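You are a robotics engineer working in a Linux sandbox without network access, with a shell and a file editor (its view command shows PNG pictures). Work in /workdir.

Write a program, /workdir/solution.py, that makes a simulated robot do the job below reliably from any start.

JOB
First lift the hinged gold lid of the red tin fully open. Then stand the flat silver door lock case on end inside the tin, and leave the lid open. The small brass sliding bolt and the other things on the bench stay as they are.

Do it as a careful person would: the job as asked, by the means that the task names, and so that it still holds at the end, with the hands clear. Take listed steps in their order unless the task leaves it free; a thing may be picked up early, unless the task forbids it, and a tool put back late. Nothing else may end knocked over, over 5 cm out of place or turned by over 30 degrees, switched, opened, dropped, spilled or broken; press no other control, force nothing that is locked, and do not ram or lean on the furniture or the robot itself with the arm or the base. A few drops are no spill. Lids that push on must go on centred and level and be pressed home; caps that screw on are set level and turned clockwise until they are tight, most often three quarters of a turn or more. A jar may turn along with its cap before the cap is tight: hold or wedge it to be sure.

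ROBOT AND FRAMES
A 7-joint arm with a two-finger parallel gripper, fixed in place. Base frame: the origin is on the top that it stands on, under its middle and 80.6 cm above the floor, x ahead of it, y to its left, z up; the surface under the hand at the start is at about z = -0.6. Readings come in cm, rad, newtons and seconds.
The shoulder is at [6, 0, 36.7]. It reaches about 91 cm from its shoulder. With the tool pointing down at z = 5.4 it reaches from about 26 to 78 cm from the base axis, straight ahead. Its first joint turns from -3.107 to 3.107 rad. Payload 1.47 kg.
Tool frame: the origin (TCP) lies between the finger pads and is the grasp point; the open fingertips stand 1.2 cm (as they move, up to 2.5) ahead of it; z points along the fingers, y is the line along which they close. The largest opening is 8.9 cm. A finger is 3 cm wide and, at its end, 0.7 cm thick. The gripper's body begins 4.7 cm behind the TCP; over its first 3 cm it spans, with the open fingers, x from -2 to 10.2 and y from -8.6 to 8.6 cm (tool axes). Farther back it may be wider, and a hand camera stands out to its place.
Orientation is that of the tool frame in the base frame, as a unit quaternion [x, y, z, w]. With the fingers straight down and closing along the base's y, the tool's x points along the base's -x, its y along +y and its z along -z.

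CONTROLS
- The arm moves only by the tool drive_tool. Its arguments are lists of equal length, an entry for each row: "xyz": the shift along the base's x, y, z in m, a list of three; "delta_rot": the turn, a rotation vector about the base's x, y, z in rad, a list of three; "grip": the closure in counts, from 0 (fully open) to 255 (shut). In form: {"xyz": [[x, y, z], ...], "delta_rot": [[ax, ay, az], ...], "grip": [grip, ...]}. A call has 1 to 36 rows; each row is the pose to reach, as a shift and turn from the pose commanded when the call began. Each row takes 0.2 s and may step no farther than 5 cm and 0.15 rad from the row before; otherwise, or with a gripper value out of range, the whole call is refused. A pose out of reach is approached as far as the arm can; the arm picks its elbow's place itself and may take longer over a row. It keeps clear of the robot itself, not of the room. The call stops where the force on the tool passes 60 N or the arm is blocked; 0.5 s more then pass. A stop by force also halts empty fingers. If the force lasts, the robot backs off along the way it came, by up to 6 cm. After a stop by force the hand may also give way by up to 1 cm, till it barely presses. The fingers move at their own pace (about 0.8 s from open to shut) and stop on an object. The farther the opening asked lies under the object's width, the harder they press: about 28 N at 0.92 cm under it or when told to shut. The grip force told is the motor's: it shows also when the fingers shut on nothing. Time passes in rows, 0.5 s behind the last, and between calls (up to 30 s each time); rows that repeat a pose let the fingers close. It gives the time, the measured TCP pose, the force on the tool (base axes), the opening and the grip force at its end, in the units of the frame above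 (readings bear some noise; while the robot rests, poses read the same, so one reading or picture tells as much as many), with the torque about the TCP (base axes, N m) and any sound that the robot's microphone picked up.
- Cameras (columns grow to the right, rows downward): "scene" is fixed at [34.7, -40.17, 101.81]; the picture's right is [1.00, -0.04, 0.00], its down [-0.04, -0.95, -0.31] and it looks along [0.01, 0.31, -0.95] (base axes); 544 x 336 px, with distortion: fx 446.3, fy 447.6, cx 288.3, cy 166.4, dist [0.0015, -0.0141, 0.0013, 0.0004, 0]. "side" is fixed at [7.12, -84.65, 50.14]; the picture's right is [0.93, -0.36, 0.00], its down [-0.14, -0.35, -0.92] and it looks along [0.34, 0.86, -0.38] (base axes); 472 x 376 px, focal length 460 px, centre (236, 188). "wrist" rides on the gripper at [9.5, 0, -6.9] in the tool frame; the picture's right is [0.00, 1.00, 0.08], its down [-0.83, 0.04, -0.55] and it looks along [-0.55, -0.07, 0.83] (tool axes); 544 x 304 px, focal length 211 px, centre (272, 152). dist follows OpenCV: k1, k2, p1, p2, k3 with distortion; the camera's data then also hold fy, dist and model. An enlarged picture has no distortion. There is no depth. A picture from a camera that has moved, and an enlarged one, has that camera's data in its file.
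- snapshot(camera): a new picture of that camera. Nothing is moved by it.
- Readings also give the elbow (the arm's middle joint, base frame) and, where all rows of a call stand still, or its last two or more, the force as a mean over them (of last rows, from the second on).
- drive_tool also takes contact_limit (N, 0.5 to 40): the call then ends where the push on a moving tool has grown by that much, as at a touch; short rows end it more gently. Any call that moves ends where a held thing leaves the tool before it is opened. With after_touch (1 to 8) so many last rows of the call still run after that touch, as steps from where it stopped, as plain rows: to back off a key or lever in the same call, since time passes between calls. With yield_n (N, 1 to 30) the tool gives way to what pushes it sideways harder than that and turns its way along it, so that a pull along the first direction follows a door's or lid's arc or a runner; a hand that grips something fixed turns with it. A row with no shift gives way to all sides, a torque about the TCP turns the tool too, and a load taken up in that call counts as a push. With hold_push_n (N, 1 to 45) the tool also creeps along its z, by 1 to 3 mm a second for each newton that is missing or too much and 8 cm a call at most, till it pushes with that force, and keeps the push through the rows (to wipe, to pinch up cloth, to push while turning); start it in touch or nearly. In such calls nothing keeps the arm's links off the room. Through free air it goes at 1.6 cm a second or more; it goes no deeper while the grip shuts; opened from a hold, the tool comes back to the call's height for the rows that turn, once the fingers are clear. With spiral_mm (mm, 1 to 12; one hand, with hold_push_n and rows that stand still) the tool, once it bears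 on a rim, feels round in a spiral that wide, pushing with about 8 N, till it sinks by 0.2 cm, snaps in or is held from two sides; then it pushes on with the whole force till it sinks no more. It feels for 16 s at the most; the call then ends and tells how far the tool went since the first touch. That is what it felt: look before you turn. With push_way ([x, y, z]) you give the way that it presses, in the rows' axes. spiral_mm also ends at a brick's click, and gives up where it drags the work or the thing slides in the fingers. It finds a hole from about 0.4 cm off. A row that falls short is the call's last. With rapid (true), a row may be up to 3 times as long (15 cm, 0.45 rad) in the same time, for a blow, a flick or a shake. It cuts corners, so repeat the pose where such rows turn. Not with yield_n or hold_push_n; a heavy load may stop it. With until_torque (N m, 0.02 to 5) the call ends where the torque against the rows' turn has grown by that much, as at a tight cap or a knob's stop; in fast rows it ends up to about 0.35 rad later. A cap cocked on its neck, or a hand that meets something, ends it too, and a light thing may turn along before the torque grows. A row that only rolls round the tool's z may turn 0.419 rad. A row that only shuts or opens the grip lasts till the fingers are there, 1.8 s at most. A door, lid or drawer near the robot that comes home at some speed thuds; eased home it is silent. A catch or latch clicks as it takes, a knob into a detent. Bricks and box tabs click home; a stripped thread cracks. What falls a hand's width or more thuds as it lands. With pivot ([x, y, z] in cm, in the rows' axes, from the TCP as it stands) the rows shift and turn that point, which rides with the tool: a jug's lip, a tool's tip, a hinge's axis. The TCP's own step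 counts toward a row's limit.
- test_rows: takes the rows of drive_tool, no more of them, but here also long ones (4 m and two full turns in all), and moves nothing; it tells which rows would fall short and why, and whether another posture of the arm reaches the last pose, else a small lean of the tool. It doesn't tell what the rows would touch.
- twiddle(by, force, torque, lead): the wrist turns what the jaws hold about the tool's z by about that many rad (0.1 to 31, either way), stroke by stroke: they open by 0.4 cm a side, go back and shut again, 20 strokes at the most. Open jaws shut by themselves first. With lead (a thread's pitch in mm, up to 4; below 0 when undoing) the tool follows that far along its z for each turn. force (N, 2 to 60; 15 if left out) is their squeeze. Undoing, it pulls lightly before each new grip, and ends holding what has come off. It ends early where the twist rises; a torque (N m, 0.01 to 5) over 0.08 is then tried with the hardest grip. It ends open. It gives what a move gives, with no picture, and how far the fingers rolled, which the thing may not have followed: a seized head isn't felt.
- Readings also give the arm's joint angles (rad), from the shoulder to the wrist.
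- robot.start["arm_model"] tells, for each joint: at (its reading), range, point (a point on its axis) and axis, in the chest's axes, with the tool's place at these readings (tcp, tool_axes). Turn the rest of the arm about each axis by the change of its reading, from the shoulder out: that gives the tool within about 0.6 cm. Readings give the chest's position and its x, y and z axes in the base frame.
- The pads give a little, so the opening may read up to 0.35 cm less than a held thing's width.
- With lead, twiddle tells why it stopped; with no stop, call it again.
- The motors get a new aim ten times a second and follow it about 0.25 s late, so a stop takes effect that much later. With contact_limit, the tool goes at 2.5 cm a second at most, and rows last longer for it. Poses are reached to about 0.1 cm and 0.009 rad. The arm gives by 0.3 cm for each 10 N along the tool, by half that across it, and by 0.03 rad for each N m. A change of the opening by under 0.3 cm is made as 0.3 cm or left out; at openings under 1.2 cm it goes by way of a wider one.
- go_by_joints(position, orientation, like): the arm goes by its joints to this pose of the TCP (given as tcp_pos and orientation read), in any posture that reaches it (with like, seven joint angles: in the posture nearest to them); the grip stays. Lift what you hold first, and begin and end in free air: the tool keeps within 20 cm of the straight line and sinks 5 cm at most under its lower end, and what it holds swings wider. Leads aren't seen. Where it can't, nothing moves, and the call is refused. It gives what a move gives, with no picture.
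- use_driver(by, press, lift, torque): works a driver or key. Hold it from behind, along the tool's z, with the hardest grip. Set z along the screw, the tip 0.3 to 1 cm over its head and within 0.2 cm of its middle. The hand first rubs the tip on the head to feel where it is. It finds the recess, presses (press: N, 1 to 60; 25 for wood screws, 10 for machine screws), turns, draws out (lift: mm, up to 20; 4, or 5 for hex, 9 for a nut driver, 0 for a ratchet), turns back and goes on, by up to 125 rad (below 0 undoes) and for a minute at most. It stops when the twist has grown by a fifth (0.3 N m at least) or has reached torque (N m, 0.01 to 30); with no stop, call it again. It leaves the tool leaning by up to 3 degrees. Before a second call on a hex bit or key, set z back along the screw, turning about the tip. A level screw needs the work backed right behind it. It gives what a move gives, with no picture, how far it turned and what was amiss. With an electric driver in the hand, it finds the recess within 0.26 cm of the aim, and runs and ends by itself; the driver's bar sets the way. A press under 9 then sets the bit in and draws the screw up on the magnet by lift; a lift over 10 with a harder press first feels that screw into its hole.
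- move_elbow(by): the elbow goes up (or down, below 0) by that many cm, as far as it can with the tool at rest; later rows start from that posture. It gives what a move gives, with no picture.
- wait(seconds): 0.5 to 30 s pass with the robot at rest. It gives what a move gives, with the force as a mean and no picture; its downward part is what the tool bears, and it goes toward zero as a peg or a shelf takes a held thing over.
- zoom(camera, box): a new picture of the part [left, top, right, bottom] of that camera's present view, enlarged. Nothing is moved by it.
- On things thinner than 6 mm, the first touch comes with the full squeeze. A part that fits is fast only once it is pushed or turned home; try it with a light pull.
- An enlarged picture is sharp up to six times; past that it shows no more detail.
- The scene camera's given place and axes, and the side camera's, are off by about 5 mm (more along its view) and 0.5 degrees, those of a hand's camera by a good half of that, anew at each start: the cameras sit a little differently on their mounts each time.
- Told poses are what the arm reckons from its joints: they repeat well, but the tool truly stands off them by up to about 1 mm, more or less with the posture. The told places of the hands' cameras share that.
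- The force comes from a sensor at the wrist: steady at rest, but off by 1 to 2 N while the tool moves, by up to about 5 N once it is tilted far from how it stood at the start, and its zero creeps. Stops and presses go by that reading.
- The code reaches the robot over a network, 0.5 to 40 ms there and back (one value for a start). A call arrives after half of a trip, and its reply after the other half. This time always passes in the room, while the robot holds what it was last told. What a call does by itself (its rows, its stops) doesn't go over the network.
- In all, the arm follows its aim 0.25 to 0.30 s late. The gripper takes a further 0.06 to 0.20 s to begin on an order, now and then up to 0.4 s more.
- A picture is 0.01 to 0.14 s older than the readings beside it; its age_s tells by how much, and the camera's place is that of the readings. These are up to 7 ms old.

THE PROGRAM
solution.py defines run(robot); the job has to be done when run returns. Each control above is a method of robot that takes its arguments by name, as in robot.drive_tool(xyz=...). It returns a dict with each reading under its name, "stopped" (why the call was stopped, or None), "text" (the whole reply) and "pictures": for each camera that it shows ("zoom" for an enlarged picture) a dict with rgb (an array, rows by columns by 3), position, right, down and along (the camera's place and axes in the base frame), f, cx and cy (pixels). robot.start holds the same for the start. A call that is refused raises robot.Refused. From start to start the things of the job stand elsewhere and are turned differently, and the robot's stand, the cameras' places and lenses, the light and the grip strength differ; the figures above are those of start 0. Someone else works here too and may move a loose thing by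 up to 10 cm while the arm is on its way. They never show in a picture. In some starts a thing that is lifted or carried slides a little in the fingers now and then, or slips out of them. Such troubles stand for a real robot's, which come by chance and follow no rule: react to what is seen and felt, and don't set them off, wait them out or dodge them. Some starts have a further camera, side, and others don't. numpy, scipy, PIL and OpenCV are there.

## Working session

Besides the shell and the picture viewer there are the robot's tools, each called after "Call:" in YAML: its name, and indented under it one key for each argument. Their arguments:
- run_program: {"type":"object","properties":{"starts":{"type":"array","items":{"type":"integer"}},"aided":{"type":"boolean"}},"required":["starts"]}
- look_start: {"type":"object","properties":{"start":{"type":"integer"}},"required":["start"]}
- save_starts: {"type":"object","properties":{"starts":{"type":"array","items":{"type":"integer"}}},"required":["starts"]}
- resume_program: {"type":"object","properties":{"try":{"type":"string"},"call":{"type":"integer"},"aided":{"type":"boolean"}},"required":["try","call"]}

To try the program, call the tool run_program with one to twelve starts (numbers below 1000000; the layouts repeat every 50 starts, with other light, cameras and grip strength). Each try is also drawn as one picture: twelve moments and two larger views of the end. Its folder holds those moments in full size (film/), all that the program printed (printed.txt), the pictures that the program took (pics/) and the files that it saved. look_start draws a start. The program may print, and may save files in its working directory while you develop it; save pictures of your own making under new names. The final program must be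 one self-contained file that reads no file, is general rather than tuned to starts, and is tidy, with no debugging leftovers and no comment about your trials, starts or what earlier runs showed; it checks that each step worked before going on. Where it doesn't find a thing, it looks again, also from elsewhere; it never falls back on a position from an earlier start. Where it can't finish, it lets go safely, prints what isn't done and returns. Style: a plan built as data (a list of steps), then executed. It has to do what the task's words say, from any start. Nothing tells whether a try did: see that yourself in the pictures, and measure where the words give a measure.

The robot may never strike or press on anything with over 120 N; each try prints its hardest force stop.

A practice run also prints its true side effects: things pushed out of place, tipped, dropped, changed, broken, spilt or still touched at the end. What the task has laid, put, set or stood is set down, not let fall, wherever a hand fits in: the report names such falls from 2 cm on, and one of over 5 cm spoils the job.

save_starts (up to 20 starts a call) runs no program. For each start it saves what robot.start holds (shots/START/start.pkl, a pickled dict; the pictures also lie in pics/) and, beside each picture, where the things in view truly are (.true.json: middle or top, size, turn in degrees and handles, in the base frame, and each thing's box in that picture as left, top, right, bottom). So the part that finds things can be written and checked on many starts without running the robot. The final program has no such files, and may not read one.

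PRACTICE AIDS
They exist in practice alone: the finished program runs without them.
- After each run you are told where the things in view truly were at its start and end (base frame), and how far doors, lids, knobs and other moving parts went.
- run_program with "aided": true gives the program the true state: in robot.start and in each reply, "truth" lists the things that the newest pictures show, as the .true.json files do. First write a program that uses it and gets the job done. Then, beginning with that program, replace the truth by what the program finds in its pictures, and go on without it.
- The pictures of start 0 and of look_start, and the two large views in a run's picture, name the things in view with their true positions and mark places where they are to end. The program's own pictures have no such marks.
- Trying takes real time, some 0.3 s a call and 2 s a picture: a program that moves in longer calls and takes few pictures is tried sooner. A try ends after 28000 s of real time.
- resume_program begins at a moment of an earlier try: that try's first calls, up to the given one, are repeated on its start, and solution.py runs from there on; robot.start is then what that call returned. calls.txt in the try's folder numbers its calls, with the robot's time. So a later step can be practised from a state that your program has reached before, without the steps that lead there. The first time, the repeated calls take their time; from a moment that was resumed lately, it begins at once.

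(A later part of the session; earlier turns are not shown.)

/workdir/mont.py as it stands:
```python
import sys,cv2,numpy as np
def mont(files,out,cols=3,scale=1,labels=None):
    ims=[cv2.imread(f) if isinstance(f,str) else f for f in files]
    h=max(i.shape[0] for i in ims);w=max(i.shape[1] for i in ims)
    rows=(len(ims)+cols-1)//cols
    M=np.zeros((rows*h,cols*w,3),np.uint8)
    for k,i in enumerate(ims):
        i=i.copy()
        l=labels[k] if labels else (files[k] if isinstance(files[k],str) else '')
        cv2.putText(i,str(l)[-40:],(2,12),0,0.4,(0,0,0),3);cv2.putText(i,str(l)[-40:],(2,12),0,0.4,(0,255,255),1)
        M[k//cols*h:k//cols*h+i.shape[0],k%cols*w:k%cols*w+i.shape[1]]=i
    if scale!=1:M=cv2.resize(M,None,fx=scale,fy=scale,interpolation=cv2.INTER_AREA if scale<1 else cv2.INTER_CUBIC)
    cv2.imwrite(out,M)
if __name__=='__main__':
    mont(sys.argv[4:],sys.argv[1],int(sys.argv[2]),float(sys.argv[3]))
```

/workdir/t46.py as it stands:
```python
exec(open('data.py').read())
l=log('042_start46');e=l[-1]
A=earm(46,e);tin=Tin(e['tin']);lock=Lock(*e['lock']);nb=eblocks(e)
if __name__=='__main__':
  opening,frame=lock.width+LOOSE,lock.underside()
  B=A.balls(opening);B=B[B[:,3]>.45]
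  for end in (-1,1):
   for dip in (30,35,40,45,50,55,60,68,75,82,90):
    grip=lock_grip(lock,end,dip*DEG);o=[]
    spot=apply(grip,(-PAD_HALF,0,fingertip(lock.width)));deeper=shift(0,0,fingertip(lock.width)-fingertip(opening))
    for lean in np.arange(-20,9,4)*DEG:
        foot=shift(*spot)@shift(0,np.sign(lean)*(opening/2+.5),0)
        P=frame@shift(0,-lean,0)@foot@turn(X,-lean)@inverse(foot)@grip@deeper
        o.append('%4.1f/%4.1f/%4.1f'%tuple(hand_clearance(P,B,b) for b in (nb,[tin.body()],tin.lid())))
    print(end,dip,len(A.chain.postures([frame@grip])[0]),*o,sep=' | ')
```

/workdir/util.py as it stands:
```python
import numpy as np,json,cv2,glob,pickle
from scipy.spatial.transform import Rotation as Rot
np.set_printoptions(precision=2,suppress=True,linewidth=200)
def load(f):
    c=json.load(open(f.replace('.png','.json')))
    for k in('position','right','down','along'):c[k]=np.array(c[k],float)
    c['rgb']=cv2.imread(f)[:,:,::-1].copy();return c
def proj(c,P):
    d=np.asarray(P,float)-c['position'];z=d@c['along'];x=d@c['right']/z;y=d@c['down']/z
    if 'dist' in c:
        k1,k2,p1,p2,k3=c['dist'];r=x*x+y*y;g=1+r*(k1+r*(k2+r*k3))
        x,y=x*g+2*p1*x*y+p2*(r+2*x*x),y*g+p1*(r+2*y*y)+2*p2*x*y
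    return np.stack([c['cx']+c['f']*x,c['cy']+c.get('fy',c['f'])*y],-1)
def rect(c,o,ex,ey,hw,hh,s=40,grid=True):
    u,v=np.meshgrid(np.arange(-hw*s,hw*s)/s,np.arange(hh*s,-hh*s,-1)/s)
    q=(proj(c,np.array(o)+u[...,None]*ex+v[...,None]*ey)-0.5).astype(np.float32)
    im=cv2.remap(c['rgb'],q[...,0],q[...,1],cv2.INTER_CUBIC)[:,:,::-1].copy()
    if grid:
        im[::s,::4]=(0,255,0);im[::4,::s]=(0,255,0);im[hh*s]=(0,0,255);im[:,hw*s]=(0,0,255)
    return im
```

```bash
cd /workdir && cat src/a_geometry.py src/b_arm.py
```

```text
"""Open the hinged lid of the red tin, then stand the lock case on end inside it.

Lengths are in cm and angles in rad. A pose is a 4 x 4 matrix in the base frame.
The things are found by fitting edge models to pictures of the wrist camera, and
every grasp is chosen among many by reach and by clearance.
"""
from collections import Counter, deque, namedtuple
from contextlib import suppress
from functools import partial
from itertools import islice, product, takewhile

import cv2
import numpy as np
from scipy import ndimage
from scipy.optimize import least_squares
from scipy.spatial.transform import Rotation

X, Y, Z = np.eye(3)
DEG = np.pi / 180
RANDOM = np.random.default_rng(0)


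class Trouble(Exception):
    """A step did not have the result that it should have."""


# ---------------------------------------------------------------- geometry

def unit(v):
    v = np.asarray(v, float)
    return v / np.maximum(np.linalg.norm(v, axis=-1, keepdims=True), 1e-9)


def wrap(angle):
    return (angle + np.pi) % (2 * np.pi) - np.pi


def shift(*xyz):
    pose = np.eye(4)
    pose[:3, 3] = xyz
    return pose


def turn(axis, angle=1.0):
    pose = np.eye(4)
    pose[:3, :3] = cv2.Rodrigues(np.asarray(axis, float) * angle)[0]
    return pose


def inverse(pose):
    return np.linalg.inv(pose)


def apply(pose, points):
    """Points of a pose's own frame, in the outer frame. Several poses may be stacked."""
    points = np.asarray(points, float)
    origin = pose[..., :3, 3]
    return points @ np.swapaxes(pose[..., :3, :3], -1, -2) + (origin if points.ndim == 1 else origin[..., None, :])


def difference(a, b):
    """The shift and the rotation vector that lead from pose a to pose b."""
    rotation = b[..., :3, :3] @ np.swapaxes(a[..., :3, :3], -1, -2)
    return b[..., :3, 3] - a[..., :3, 3], Rotation.from_matrix(rotation).as_rotvec()


def separation(a, b):
    return np.linalg.norm(b[:3, 3] - a[:3, 3])


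def track_length(points):
    return np.linalg.norm(np.diff(points, axis=-2), axis=-1).sum(-1)


def between(poses, step, swing):
    """Poses along straight lines through the given ones, without the first."""
    path = []
    for a, b in zip(poses, poses[1:]):
        way, rotation = difference(a, b)
        count = int(max(np.linalg.norm(way) / step, np.linalg.norm(rotation) / swing)) + 1
        for part in np.arange(1, count + 1) / count:
            pose = turn(rotation, part) @ a
            pose[:3, 3] = a[:3, 3] + part * way
            path.append(pose)
    return path


class Block:
    """A box between two corners, which are given in the frame of a pose."""

    def __init__(self, pose, low, high):
        low, high = np.asarray(low, float), np.asarray(high, float)
        self.pose = pose @ shift(*(low + high) / 2)
        self.half = np.abs(high - low) / 2

    def local(self, points):
        return (points - self.pose[:3, 3]) @ self.pose[:3, :3]

    def corners(self):
        return apply(self.pose, np.array(list(product((-1, 1), repeat=3))) * self.half)

    def distance(self, points):
        over = np.abs(self.local(points)) - self.half
        return np.linalg.norm(np.maximum(over, 0), axis=-1) + np.minimum(over.max(-1), 0)

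    def hides(self, points, eye, grow=-0.04):
        """Which of the points this block hides from the eye."""
        start = self.local(points)
        way = self.local(eye) - start
        way[np.abs(way) < 1e-9] = 1e-9
        a, b = (-self.half - grow - start) / way, (self.half + grow - start) / way
        return np.maximum(np.minimum(a, b).max(-1), 0) < np.minimum(np.maximum(a, b).min(-1), 1)


def level(height):
    """Everything below a height."""
    return Block(np.eye(4), (-200, -200, -100), (200, 200, height))


# ---------------------------------------------------------------- the arm

OPEN_GAP = 8.87
PAD_HALF = 1.5
STAND = [Block(np.eye(4), (-13, -13.5, 0), (15, 22, 10)), Block(np.eye(4), (-14, 12, 0), (-5, 22, 150))]
COLUMN = Block(np.eye(4), (-1, -7, 0), (13, 7, 43))


def jaw_counts(gap):
    return int(round(255 * np.clip(1 - gap / OPEN_GAP, 0, 1)))


def jaw_link_angle(gap):
    return np.arccos((gap / 2 - 0.9) / 5.5)


def fingertip(gap):
    """How far the fingertips stand ahead of the TCP at this opening."""
    return 5.5 * np.sin(jaw_link_angle(gap)) - 3.0


def hand_balls(gap, camera):
    """The hand as balls (x, y, z, radius) in the tool frame."""
    tip, pad = fingertip(gap), gap / 2
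    swing = jaw_link_angle(gap) - 0.43
    joint = np.array([pad + 1.1, tip - 4.6])
    knuckle = np.array([3.5 + 4.85 * np.cos(swing), -9.1 + 4.85 * np.sin(swing)])
    side = [(x, pad + 0.38, z, 0.4) for x in (-1.17, 1.17) for z in tip - np.linspace(0.33, 3.4, 7)]
    side += [(x, pad + 0.38, tip - 0.36, 0.4) for x in (-0.6, 0, 0.6)]
    side += [(x, pad + 0.9, z, 0.5) for x in (-0.4, 0.4) for z in tip - np.linspace(1.25, 3.7, 4)]
    side += [(x, *joint, 0.75) for x in (-0.75, 0, 0.75)]
    side += [(0, *point, 0.8) for point in np.linspace(joint, knuckle, 5)[1:]]
    side += [(0, *(knuckle + part * ((3.5, -9.1) - knuckle)), 0.8) for part in (0.2, 0.4)]
    side += [(0, 3.0, -6.6, 2.5), (0, 1.0, -6.6, 2.5), (0, 2.3, -9.5, 3.0), (0, 1.5, -12.5, 3.5),
             (0, 0.6, -15, 4.0), (0, 3.8, -17.5, 1.4), (-4.6, 0.6, -8.8, 1.5), (-4.6, 0.6, -10.9, 1.5)]
    side = np.array(side)
    housing = apply(camera, (0, 0, -1.2))
    middle = [(0, 0, z, 4.3) for z in (-18, -21, -24)]
    middle += [(*housing, 2.1), (6.3, 0, -9.7, 1.2), (4.3, 0, -11, 1.2)]
    return np.vstack([side, side * (1, -1, 1, 1), middle])


def swing_balls(load):
    """Wherever a held lock may get to if it swings in the fingers, as balls in the tool frame."""
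    now = np.arctan2(*load.heading()[[0, 2]])
    angles, reaches = np.linspace(min(now, -60 * DEG), 60 * DEG, 9), np.multiply((4.5, 8, 11.5), load.scale)
    return np.array([(reach * np.sin(angle) - 0.8, side * load.width, reach * np.cos(angle) + 1.4, 1.0)
                     for angle, reach, side in product(angles, reaches, (-0.5, 0.5))])


def clearance(centres, radii, blocks):
    """The least distance between balls and blocks, for each set of balls."""
    return np.min([(block.distance(centres) - radii).min(-1) for block in blocks], axis=0)


def hand_clearance(poses, balls, blocks):
    return clearance(apply(np.asarray(poses), balls[:, :3]), balls[:, 3], blocks)


class Chain:
    """The arm's kinematics. Every method takes many postures at once."""

    def __init__(self, start):
        model = start["arm_model"]
        chest, axes = np.array(start["chest position"]), np.array(start["chest axes"])
        self.zero = np.array(model["at"])
        self.low, self.high = np.array(model["range"]).T
        self.high[5] = min(self.high[5], 2.4)  # beyond this the hand folds onto the forearm
        self.points = chest + np.array(model["point"]) @ axes
        self.axes = unit(np.array(model["axis"]) @ axes)
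        self.tool = shift(*(chest + np.array(model["tcp"]) @ axes))
        self.tool[:3, :3] = Rotation.from_matrix((np.array(model["tool_axes"]) @ axes).T).as_matrix()

    def bearing(self, point):
        way = np.asarray(point)[..., :2] - self.points[0, :2]
        return np.arctan2(way[..., 1], way[..., 0])

    def forward(self, joints):
        """The tool's pose, and a point and the axis of each joint."""
        rotation, origin = np.tile(np.eye(3), (len(joints), 1, 1)), np.zeros((len(joints), 3))
        points, axes = [], []
        for point, axis, angle in zip(self.points, self.axes, (joints - self.zero).T[..., None, None]):
            points.append(rotation @ point + origin)
            axes.append(rotation @ axis)
            skew = np.cross(np.eye(3), axis)
            rotation = rotation @ (np.eye(3) + np.sin(angle) * skew + (1 - np.cos(angle)) * skew @ skew)
            origin = points[-1] - rotation @ point
        motion = np.tile(np.eye(4), (len(joints), 1, 1))
        motion[:, :3, :3], motion[:, :3, 3] = rotation, origin
        return motion @ self.tool, np.stack(points, 1), np.stack(axes, 1)

    def linearised(self, joints):
        """The tool's pose and its Jacobian, in which 30 cm count like one rad."""
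        pose, points, axes = self.forward(joints)
        moves = np.cross(axes, pose[:, None, :3, 3] - points) / 30
        return pose, np.concatenate([moves, axes], -1).transpose(0, 2, 1)

    def solve(self, goals, joints, rounds, stiff_elbow=False):
        """Postures near the given ones for the goals, and which of them are usable."""
        freedom = np.array([1, 1, 0.15 if stiff_elbow else 1, 1, 1, 1, 1])
        for _ in range(rounds):
            pose, jacobian = self.linearised(joints)
            way, rotation = difference(pose, goals)
            error = np.hstack([way / 30, rotation])
            back = (jacobian * freedom ** 2).transpose(0, 2, 1)
            step = (back @ np.linalg.solve(jacobian @ back + 0.002 * np.eye(6), error[..., None]))[..., 0]
            joints = joints + step / np.maximum(np.abs(step).max(1, keepdims=True) / 0.4, 1)
        return joints, np.linalg.norm(error, axis=1) < 0.004

    def slack(self, joints):
        return np.minimum(joints - self.low, self.high - joints).min(-1)

    def is_comfortable(self, joints, margin):
        """Whether the joints are off their ends by the margin, with the elbow up and not folded tight."""
        swivel, fold = np.abs(joints[..., 2]), joints[..., 3]
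        return (self.slack(joints) > margin) & (swivel < 1.5 - 3 * margin) & (fold < 2.85 - 1.5 * margin)

    def strain(self, joints):
        """A cost that grows near the joints' ends and near singular postures."""
        agility = np.linalg.svd(self.linearised(joints)[1], compute_uv=False)[:, -1]
        return (0.15 / np.maximum(self.slack(joints), 0.01)) ** 2 + (0.15 / np.maximum(agility, 0.01)) ** 2

    def postures(self, goals):
        """All kinds of posture with the elbow up that reach the goals: (goal's index, joints)."""
        goals = np.asarray(goals)
        kinds = np.array([(0, 0.3, swivel, 1.4, twist, bend, 0) for swivel in (0, -0.7, 0.7)
                          for twist, bend in ((0, 1.2), (1.6, 1.2), (-1.6, 1.2), (3.1, 1.0), (0, -0.8))])
        index = np.repeat(np.arange(len(goals)), len(kinds))
        seeds = np.tile(kinds, (len(goals), 1))
        seeds[:, 0] = self.bearing(apply(goals, (0, 0, -20)))[index]
        reached = self.forward(seeds)[0]
        across = np.einsum("nij,ni->nj", reached[:, :3, :3], goals[index, :3, 0])
        seeds[:, 6] = np.arctan2(across[:, 1], across[:, 0])
        joints, good = self.solve(goals[index], seeds, 25, stiff_elbow=True)
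        joints = wrap(joints)
        good &= self.is_comfortable(joints, 0.1)
        keys = np.column_stack([index, np.round(joints / 0.3)])[good]
        first = np.unique(keys, axis=0, return_index=True)[1]
        return index[good][first], joints[good][first]

    def follow(self, joints, paths):
        """Follow one path of poses from each posture: the postures, and the worst strain so far."""
        postures, strains = [], []
        for goals in np.swapaxes(paths, 0, 1):
            joints, good = self.solve(goals, joints, 5)
            postures.append(joints)
            strains.append(np.where(good & (self.slack(joints) > 0.05), self.strain(joints), np.inf))
        return np.stack(postures, 1), np.maximum.accumulate(np.stack(strains, 1), 1)

    def link_balls(self, joints):
        """The elbow, forearm and wrist as balls: their centres and radii."""
        _, points, axes = self.forward(joints)
        wrist, forearm, hinge = points[:, 5], axes[:, 4], axes[:, 5]
        centres = [points[:, 3], wrist + 4.5 * hinge, wrist - 4.5 * hinge]
        centres += [wrist - back * forearm for back in (7, 14, 21, 28)]
        return np.stack(centres, 1), np.array([7.5, 5.2, 5.2, 7, 5.5, 5.5, 6])


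class Arm:
    """Moves the robot and keeps its latest readings. Its load is the held lock, posed in the tool frame."""

    def __init__(self, robot):
        self.robot = robot
        self.chain = Chain(robot.start)
        self.asked_gap = OPEN_GAP
        self.load = None
        self.read(robot.start)
        self.camera = inverse(self.pose) @ camera_pose(robot.start["pictures"]["wrist"])

    def read(self, reply):
        self.pose = shift(*reply["tcp_pos"])
        self.pose[:3, :3] = Rotation.from_quat(reply["orientation"]).as_matrix()
        self.joints = np.array(reply["joint angles"])
        self.gap = reply["finger_gap"]
        self.torque = np.array(reply["ft_torque"])
        return reply["stopped"]

    def wait(self, seconds=0.5):
        self.read(self.robot.wait(seconds=seconds))

    def rows(self, poses):
        ways, rotations = difference(self.pose, np.array(poses))
        return dict(xyz=(ways / 100).tolist(), delta_rot=rotations.tolist(),
                    grip=[jaw_counts(self.asked_gap)] * len(poses))

    def glide(self, poses, step=2.0, swing=0.08, **options):
        """Move along straight lines through the poses. Tells whether it ended early."""
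        path = between([self.pose, *poses], step, swing)
        for first in range(0, len(path), 36):
            part = path[first:first + 36]
            if self.read(self.robot.drive_tool(**self.rows(part), **options)) or separation(self.pose, part[-1]) > 2:
                return True
        return False

    def feel(self, goal, step=0.3, limit=4):
        """Creep towards the goal till a touch stops the hand twice at one place. Gives the distance left."""
        left = np.inf
        for _ in range(5):
            stopped = self.glide([goal], step, 0.03, contact_limit=limit)
            before, left = left, separation(self.pose, goal)
            if not stopped or before - left < 0.2:
                break
        return left

    def probe(self):
        """Press lightly on what the hand touches. Gives the torque that this causes."""
        before = self.torque
        self.glide([shift(0, 0, -0.2) @ self.pose] * 2)
        return self.torque - before

    def can_glide(self, poses):
        return "row" not in str(self.robot.test_rows(**self.rows(poses)).get("would fall short"))

    def jaws(self, gap):
        self.asked_gap = gap
        self.read(self.robot.drive_tool(**self.rows([self.pose] * 2)))

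    def balls(self, gap=None):
        """The hand as balls in the tool frame: as it is now, with its load, or else empty at this opening."""
        balls = hand_balls(self.gap if gap is None else gap, self.camera)
        return np.vstack([balls, swing_balls(self.load)]) if self.load and gap is None else balls

    def rooms(self, joints, blocks, balls):
        """The clearance of the balls and the links from each block and from the robot itself, in each posture."""
        hand = apply(self.chain.forward(joints)[0], balls[:, :3])
        centres, radii = self.chain.link_balls(joints)
        centres, radii = np.concatenate([centres, hand], 1), np.append(radii, balls[:, 3])
        rooms = [clearance(centres, radii, [block]) for block in blocks + STAND]
        return np.array([*rooms, clearance(centres[:, 1:], radii[1:], [COLUMN])])

    def room(self, joints, blocks, balls):
        return self.rooms(joints.reshape(-1, 7), blocks, balls).min(0).reshape(joints.shape[:-1])

    def detours(self, goal):
        """Random ways of four legs to the goal posture, the best first.

        A load keeps near the straight line, and so over the bench, under fingers that point downwards.
        """
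        direct = np.linspace(self.joints, goal, 5)
        line = self.chain.forward(direct)[0]
        line[:, :3, 3] = np.linspace(line[0, :3, 3], line[-1, :3, 3], 5)
        to_line = self.chain.solve(line, direct, 8, stiff_elbow=True)[0] - direct
        bows = np.sin(np.pi * np.outer(np.linspace(0, 1, 5), (1, 2, 3))) * (1, 0.5, 0.3)
        sizes = np.linspace(0, (0.35, 0.6, 0.15, 0.6, 0.5, 0.6, 0.4), 4000)[:, None]
        ways = direct + RANDOM.random((len(sizes), 1, 1)) ** 0.5 * to_line
        ways += bows @ RANDOM.normal(0, sizes, (len(sizes), 3, 7))
        poses = self.chain.forward(ways.reshape(-1, 7))[0].reshape(-1, 5, 4, 4)
        costs = track_length(ways) + track_length(poses[..., :3, 3]) / 20
        good = self.chain.is_comfortable(ways[:, 1:-1], 0.02).all(1)
        if self.load:
            across = unit(np.cross(line[-1, :3, 3] - line[0, :3, 3], Z))
            costs += np.abs((poses - line)[..., :3, 3] @ across).sum(1) / 10
            good &= poses[..., 2, 2].max(1) < max(*line[[0, -1], 2, 2], -0.7) + 0.2
        return ways[good][np.argsort(costs[good])]

    def route(self, goal, blocks, climb):
        """Postures that lead past the blocks to the goal. From tight ends the clearance climbs by so many cm a rad."""
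        balls, parts = self.balls(), RANDOM.permutation(np.arange(1, 40) / 40)
        ends = self.rooms(np.array([self.joints, goal]), blocks, balls)
        ends -= np.clip(ends / 3, 0.15, 0.5)
        climb *= np.abs(goal - self.joints).max()
        for ways in np.array_split(self.detours(goal), (1, 20, 100, 400, 1200)):
            for part in takewhile(lambda _: len(ways), parts):
                leg, rest = int(4 * part), 4 * part % 1
                needed = np.minimum((ends + (climb * part, climb * (1 - part))).min(1, keepdims=True), 2.5)
                joints = (1 - rest) * ways[:, leg] + rest * ways[:, leg + 1]
                ways = ways[np.all(self.rooms(joints, blocks, balls) > needed, 0)]
            if len(ways):
                return list(ways[0, 1:])
        return []

    def go_to(self, joints):
        pose = self.chain.forward(joints[None])[0][0]
        position, orientation = pose[:3, 3].tolist(), Rotation.from_matrix(pose[:3, :3]).as_quat().tolist()
        if self.read(self.robot.go_by_joints(position=position, orientation=orientation, like=joints.tolist())):
            raise Trouble("the arm was stopped on its way")

    def travel(self, goal, blocks):
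        """Go by the joints to the goal posture, if there is a way."""
        for climb in (4, 2, 0):
            with suppress(self.robot.Refused):
                if route := self.route(goal, blocks, climb):
                    for joints in route:
                        self.go_to(joints)
                    return True
        return False

    def aim(self, target, sights, blocks, rolls=range(0, 360, 45)):
        """Point the wrist camera at the target, past the load. Sights are (azimuth, dip, distance), the best first."""
        goals, costs, asides = [], [], (-0.6, 0.6) if self.load else (0,)
        for (rank, (azimuth, dip, distance)), roll, aside in product(enumerate(sights), rolls, asides):
            eye = shift(*target) @ turn(Z, azimuth) @ turn(Y, np.pi / 2 + dip) @ shift(0, 0, -distance)
            goals.append(eye @ turn(Z, (90 + roll) * DEG) @ turn(X, -0.15) @ turn(Y, aside) @ inverse(self.camera))
            costs.append(3.0 * rank)
        index, joints = self.chain.postures(goals)
        if len(index):
            cost = np.array(costs)[index] + self.chain.strain(joints) + np.abs(joints[:, 2])
            cost += 0.6 * np.linalg.norm(joints - self.joints, axis=1)
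            cost[self.room(joints, blocks, self.balls(None if self.load else OPEN_GAP)) < 2] = np.inf
            for best in np.argsort(cost)[:6]:
                if np.isfinite(cost[best]) and self.travel(joints[best], blocks):
                    if not self.load and self.asked_gap < OPEN_GAP:
                        self.jaws(OPEN_GAP)
                    return True
        return False
```

```bash
cd /workdir && ls runs/046_start346 runs/046_start346/film | head -40; sed -n '120,135p' runs/046_start346/calls.txt | cut -c1-300; cat dev_log.py; cat t46d.py; cat data.py
```

```text
runs/046_start346:
calls.txt
dev.txt
film
film.png
log.pkl
pics
printed.txt
solution.py

runs/046_start346/film:
00_0s.png
01_22s.png
02_44s.png
03_76s.png
04_106s.png
05_138s.png
06_177s.png
07_225s.png
08_280s.png
09_373s.png
10_464s.png
11_558s.png
120 185.7 s drive_tool
121 188.8 s drive_tool
122 189.8 s wait
123 189.9 s snapshot
124 195.6 s drive_tool
125 196.7 s drive_tool
126 197.6 s drive_tool
127 201.8 s drive_tool
128 202.8 s wait
129 202.9 s snapshot
130 203.9 s drive_tool
131 206.9 s drive_tool
132 208.1 s go_by_joints
133 209.0 s go_by_joints
134 209.8 s go_by_joints
135 210.7 s go_by_joints

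# ===== development wrapper: logs pictures, fits and (if aided) the truth; the job itself uses none of it
import pickle,traceback,sys,time
np.set_printoptions(precision=2,suppress=True,linewidth=200)
_run=run
def run(robot):
    log=[];th={};out=[];J=[];tag=['start'];T0=time.time();last={}
    def P(*a):out.append(' '.join(str(x) for x in a))
    def note(r,name):
        for t in r.get('truth') or []:th[t['name']]=t
        A=J[0].arm if J else Arm(robot)
        f=sys._getframe();names=[]
        while f:names.append(f.f_code.co_name);f=f.f_back
        tg=next((n for n in names if hasattr(Job,n) and n!='__init__'),'start')
        for k,p in r['pictures'].items():log.append(dict(tag=tg,step=tag[0],cam=k,src=name,pic=p,tool=A.pose.copy(),gap=A.gap,truth=r.get('truth') or [],th=dict(th),load=A.load and (A.load.pose,A.load.scale),joints=A.joints.copy(),offset=J[0].eyes.correction if J else None,tin=J[0].tin.state if J and J[0].tin else None,lock=(J[0].lock.pose,J[0].lock.scale) if J and J[0].lock else None,nb=[(b.pose,b.half) for b in J[0].neighbours] if J else [],n=R.n if J else 0))
    class R:
        start=robot.start;Refused=robot.Refused;n=0
        def __getattr__(s,name):
            def call(**k):
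                R.n+=1
                try:r=getattr(robot,name)(**k)
                except robot.Refused as e:P('  refused',name,str(e)[:40],J[0].arm.joints,np.array(k.get('like',0)));raise
                if name=='test_rows' and 'row' in str(r.get('would fall short')):P('  short',str(r.get('would fall short'))[:150])
                if r.get('stopped'):P('  stop#%d'%R.n,name,r['stopped'].replace('the force on the tool changed by as much as was asked','TOUCH'+' '*70)[8:90].strip(),r['tcp_pos'],r['contact_force'],r['ft_torque'])
                if r.get('sound'):P('  sound',r['sound'])
                if name in('zoom','snapshot'):note(r,k['camera'])
                return r
            return call
    def wrap_(cls,name,after):
        f=getattr(cls,name) if cls else globals()[name]
        def g(*a,**k):
            r=f(*a,**k)
            try:after(r,*a)
            except Exception as e:P('  (%s)'%name,repr(e))
            return r
        setattr(cls,name,g) if cls else globals().__setitem__(name,g)
    def share(r,f):
        t=f.thing;o=''
        if sys._getframe(2).f_code.co_name=='<lambda>':return
        if isinstance(t,Tin) and 'spiced caddy lid' in th and 'lock case' in th:d=t.state-true_tin(th).state;d[3]=wrap(d[3]);o='err %s'%(d*[1,1,1,57,10,57])
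        if isinstance(t,Lock) and 'lock case' in th:o='err %s s%.3f'%(apply(t.pose,(0,0,1.1*t.scale))-th['lock case']['centre'],t.scale-max(th['lock case']['size'])/15)
        P('  [%d]'%(len(log)-1),type(t).__name__,'%.2f/%.0f'%(r,sum(v.agreement(t)[1] for v in f.views)),f.state,o)
    wrap_(Job,'__init__',lambda r,j,*a:J.append(j));wrap_(Fit,'share',share)
    def begun(o,j,*a):
        if isinstance(o,Pick):
            g=inverse(j.lock.underside())@o.path[-1];u=inverse(j.lock.underside())@o.lift[0]
            P(f"  end {np.sign(g[0,3]):.0f} dip {np.arcsin(abs(u[2,2]))/DEG:.0f} lean {np.arcsin(g[2,1])/DEG:.0f} swing {np.arcsin(u[0,1])/DEG:.0f} c{o.cost:.1f}")
        elif isinstance(o,Stroke):P('  width %.1f to %.0f c%.1f'%(o.width,o.angle/DEG,o.cost),(inverse(j.tin.lid_pose(j.tin.angle))@o.path[2])[:3,2])
        elif isinstance(o,Drag):P('  drag c%.1f open %.1f'%(o.cost,o.opening),o.path[0][:3,2],o.path[0][2,1].round(2),(o.path[4]-o.path[3])[:3,3])
        else:P('  c%.1f short %.1f'%(o.cost,o.short),(inverse(j.tin.pose)@o.path[-1])[:3,2])
    wrap_(Job,'begin',begun);wrap_(None,'fit_tilt',lambda r,*a:P('  tilt',difference(np.eye(4),r)[1]@J[0].arm.camera[:3,:3]/DEG));wrap_(Arm,'probe',lambda r,a:P('  probe',r));wrap_(Arm,'jaws',lambda r,a,g:g==0 and P('  gap',a.gap));wrap_(Arm,'feel',lambda r,a,*x:r>.2 and P('  left %.2f'%r))
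    def stepper(s):
        def act(j):tag[0]=s.act.__name__;P(tag[0],'#%d'%R.n,'%.0fs'%(time.time()-T0));s.act(j)
        return s._replace(act=act)
    PLAN[:]=[stepper(s) for s in PLAN]
    import builtins
    globals()['print']=lambda *a:(P('>>',*a),builtins.print(*a))
    note(robot.start,'start')
    try:_run(R())
    except Exception:P(traceback.format_exc());builtins.print('CRASH',traceback.format_exc()[-300:])
    finally:
        P('end #%d %.0fs'%(R.n,time.time()-T0));open('dev.txt','w').write('\n'.join(out)+'\n');pickle.dump((log,th),open('log.pkl','wb'))
exec(open('t46.py').read().split("if __name")[0])
R=[]
for end,along,skew,lean,dip in product((-1,1),(6.7,),(0,-20,20,-35,35,180,160,200),(0,-14,14,-28,28,-40,40),(25,32,40,50,70,88)):
    s,le,d=np.array([skew,lean,dip])*DEG
    spot = lock.pose @ shift(*lock.scale * (Lock.PLATE.mean(0) + along * end * X)) @ turn(Z, np.pi * (end > 0))
    asl=abs(le)+1.5*abs(np.sin(s));pose=spot@turn(Z,s)@turn(X,le)@dipping(d,0);B=A.balls(1.5+asl)
    r=[hand_clearance(pose,B,b) for b in (nb,tin.blocks())]
    up=np.array([shift(0,0,h)@pose for h in range(11)])
    ru=[hand_clearance(up,B,b).min() for b in (nb,tin.blocks())]
    ov=-hand_clearance(pose,B,lock.screens()[:1])
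    if min(r)>0.1:R.append((end,skew,lean,dip,*r,*ru,ov,len(A.chain.postures([pose])[0])))
for r in R:
    if r[-1]:print('end %d skew %d lean %d dip %d | box %.1f tin %.1f | up %.1f %.1f | overlap %.2f n %d'%r)
import glob,json,pickle,time,sys,os
for f in sorted(glob.glob('src/[a-f]_*.py'))+['truth.py']:exec(open(f).read())
from mont import mont
from util import proj,rect
np.set_printoptions(precision=2,suppress=True,linewidth=200)
def shots():
    for d in sorted(glob.glob('shots/*'),key=lambda d:int(d.split('/')[1])):
        s=int(d.split('/')[1]);st=pickle.load(open(d+'/start.pkl','rb'));th={}
        for f in glob.glob(d+'/pics/*.true.json'):
            for t in json.load(open(f))['things']: th[t['name']]=t
        yield s,st,th
def logs(pat='runs/00[789]*'):
    for f in sorted(glob.glob(pat+'/log.pkl')):
        yield f.split('/')[1],pickle.load(open(f,'rb'))[0]
def arr(p): return {k:(np.array(v,float) if k in('position','right','down','along') else v) for k,v in p.items()}
def mkview(pic,tool=None,gap=None,fix=np.eye(4),screens=()):
    P=camera_pose(pic)
    if tool is not None:P=tool@fix@inverse(tool)@P
    return View(pic['rgb'],P,pic['f'],(pic['cx'],pic['cy']),(Fingers(tool,gap).blocks() if gap is not None else [])+list(screens))
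def draw(v,things,k=2,edges=False):
    im=v.rgb[:,:,::-1].copy()
    if edges:
        m=v.maps[:12].min(0);im//=3;im[m<.7]=(0,140,255);im[m==0]=255;im[(v.maps[RED]==0)&(m>.7),2]=120;im[(v.maps[BLUE]==0)&(m>.7),0]=200
    im=cv2.resize(im,None,fx=k,fy=k,interpolation=cv2.INTER_CUBIC)
    for t in things:
        M=Marks(v,t);px,la=M.pixels,M.layers;m=M.match(px,1.5)
        for p,l,g in zip(px,la,m):
            if l<12:cv2.circle(im,tuple((p*k).astype(int)),1,(0,255,0) if g>.5 else (255,0,255),-1)
    return im
def log(name): return pickle.load(open(glob.glob(f'runs/{name}/log.pkl')[0],'rb'))[0]
def eview(e,screens=(),fingers=True):
    P=camera_pose(e['pic'])
    w=e['src']=='wrist' or e['cam']=='wrist'
    if w and e['offset'] is not None:P=(shift(*e['tool'][:3,:3]@e['offset']) if e['offset'].ndim==1 else e['tool']@e['offset']@inverse(e['tool']))@P
    return View(e['pic']['rgb'],P,e['pic']['f'],(e['pic']['cx'],e['pic']['cy']),(Fingers(e['tool'],e['gap']).blocks() if w and fingers else [])+list(screens))
def eblocks(e): return [Block(p,-h,h) for p,h in e['nb']]
def earm(s,e=None):
    class r:start=pickle.load(open(f'shots/{s%50}/start.pkl','rb'))
    A=Arm(r)
    if e:
        A.pose,A.joints,A.gap=e['tool'],e['joints'],e['gap'];A.load=e['load'] and Lock(*e['load'])
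    return A
```

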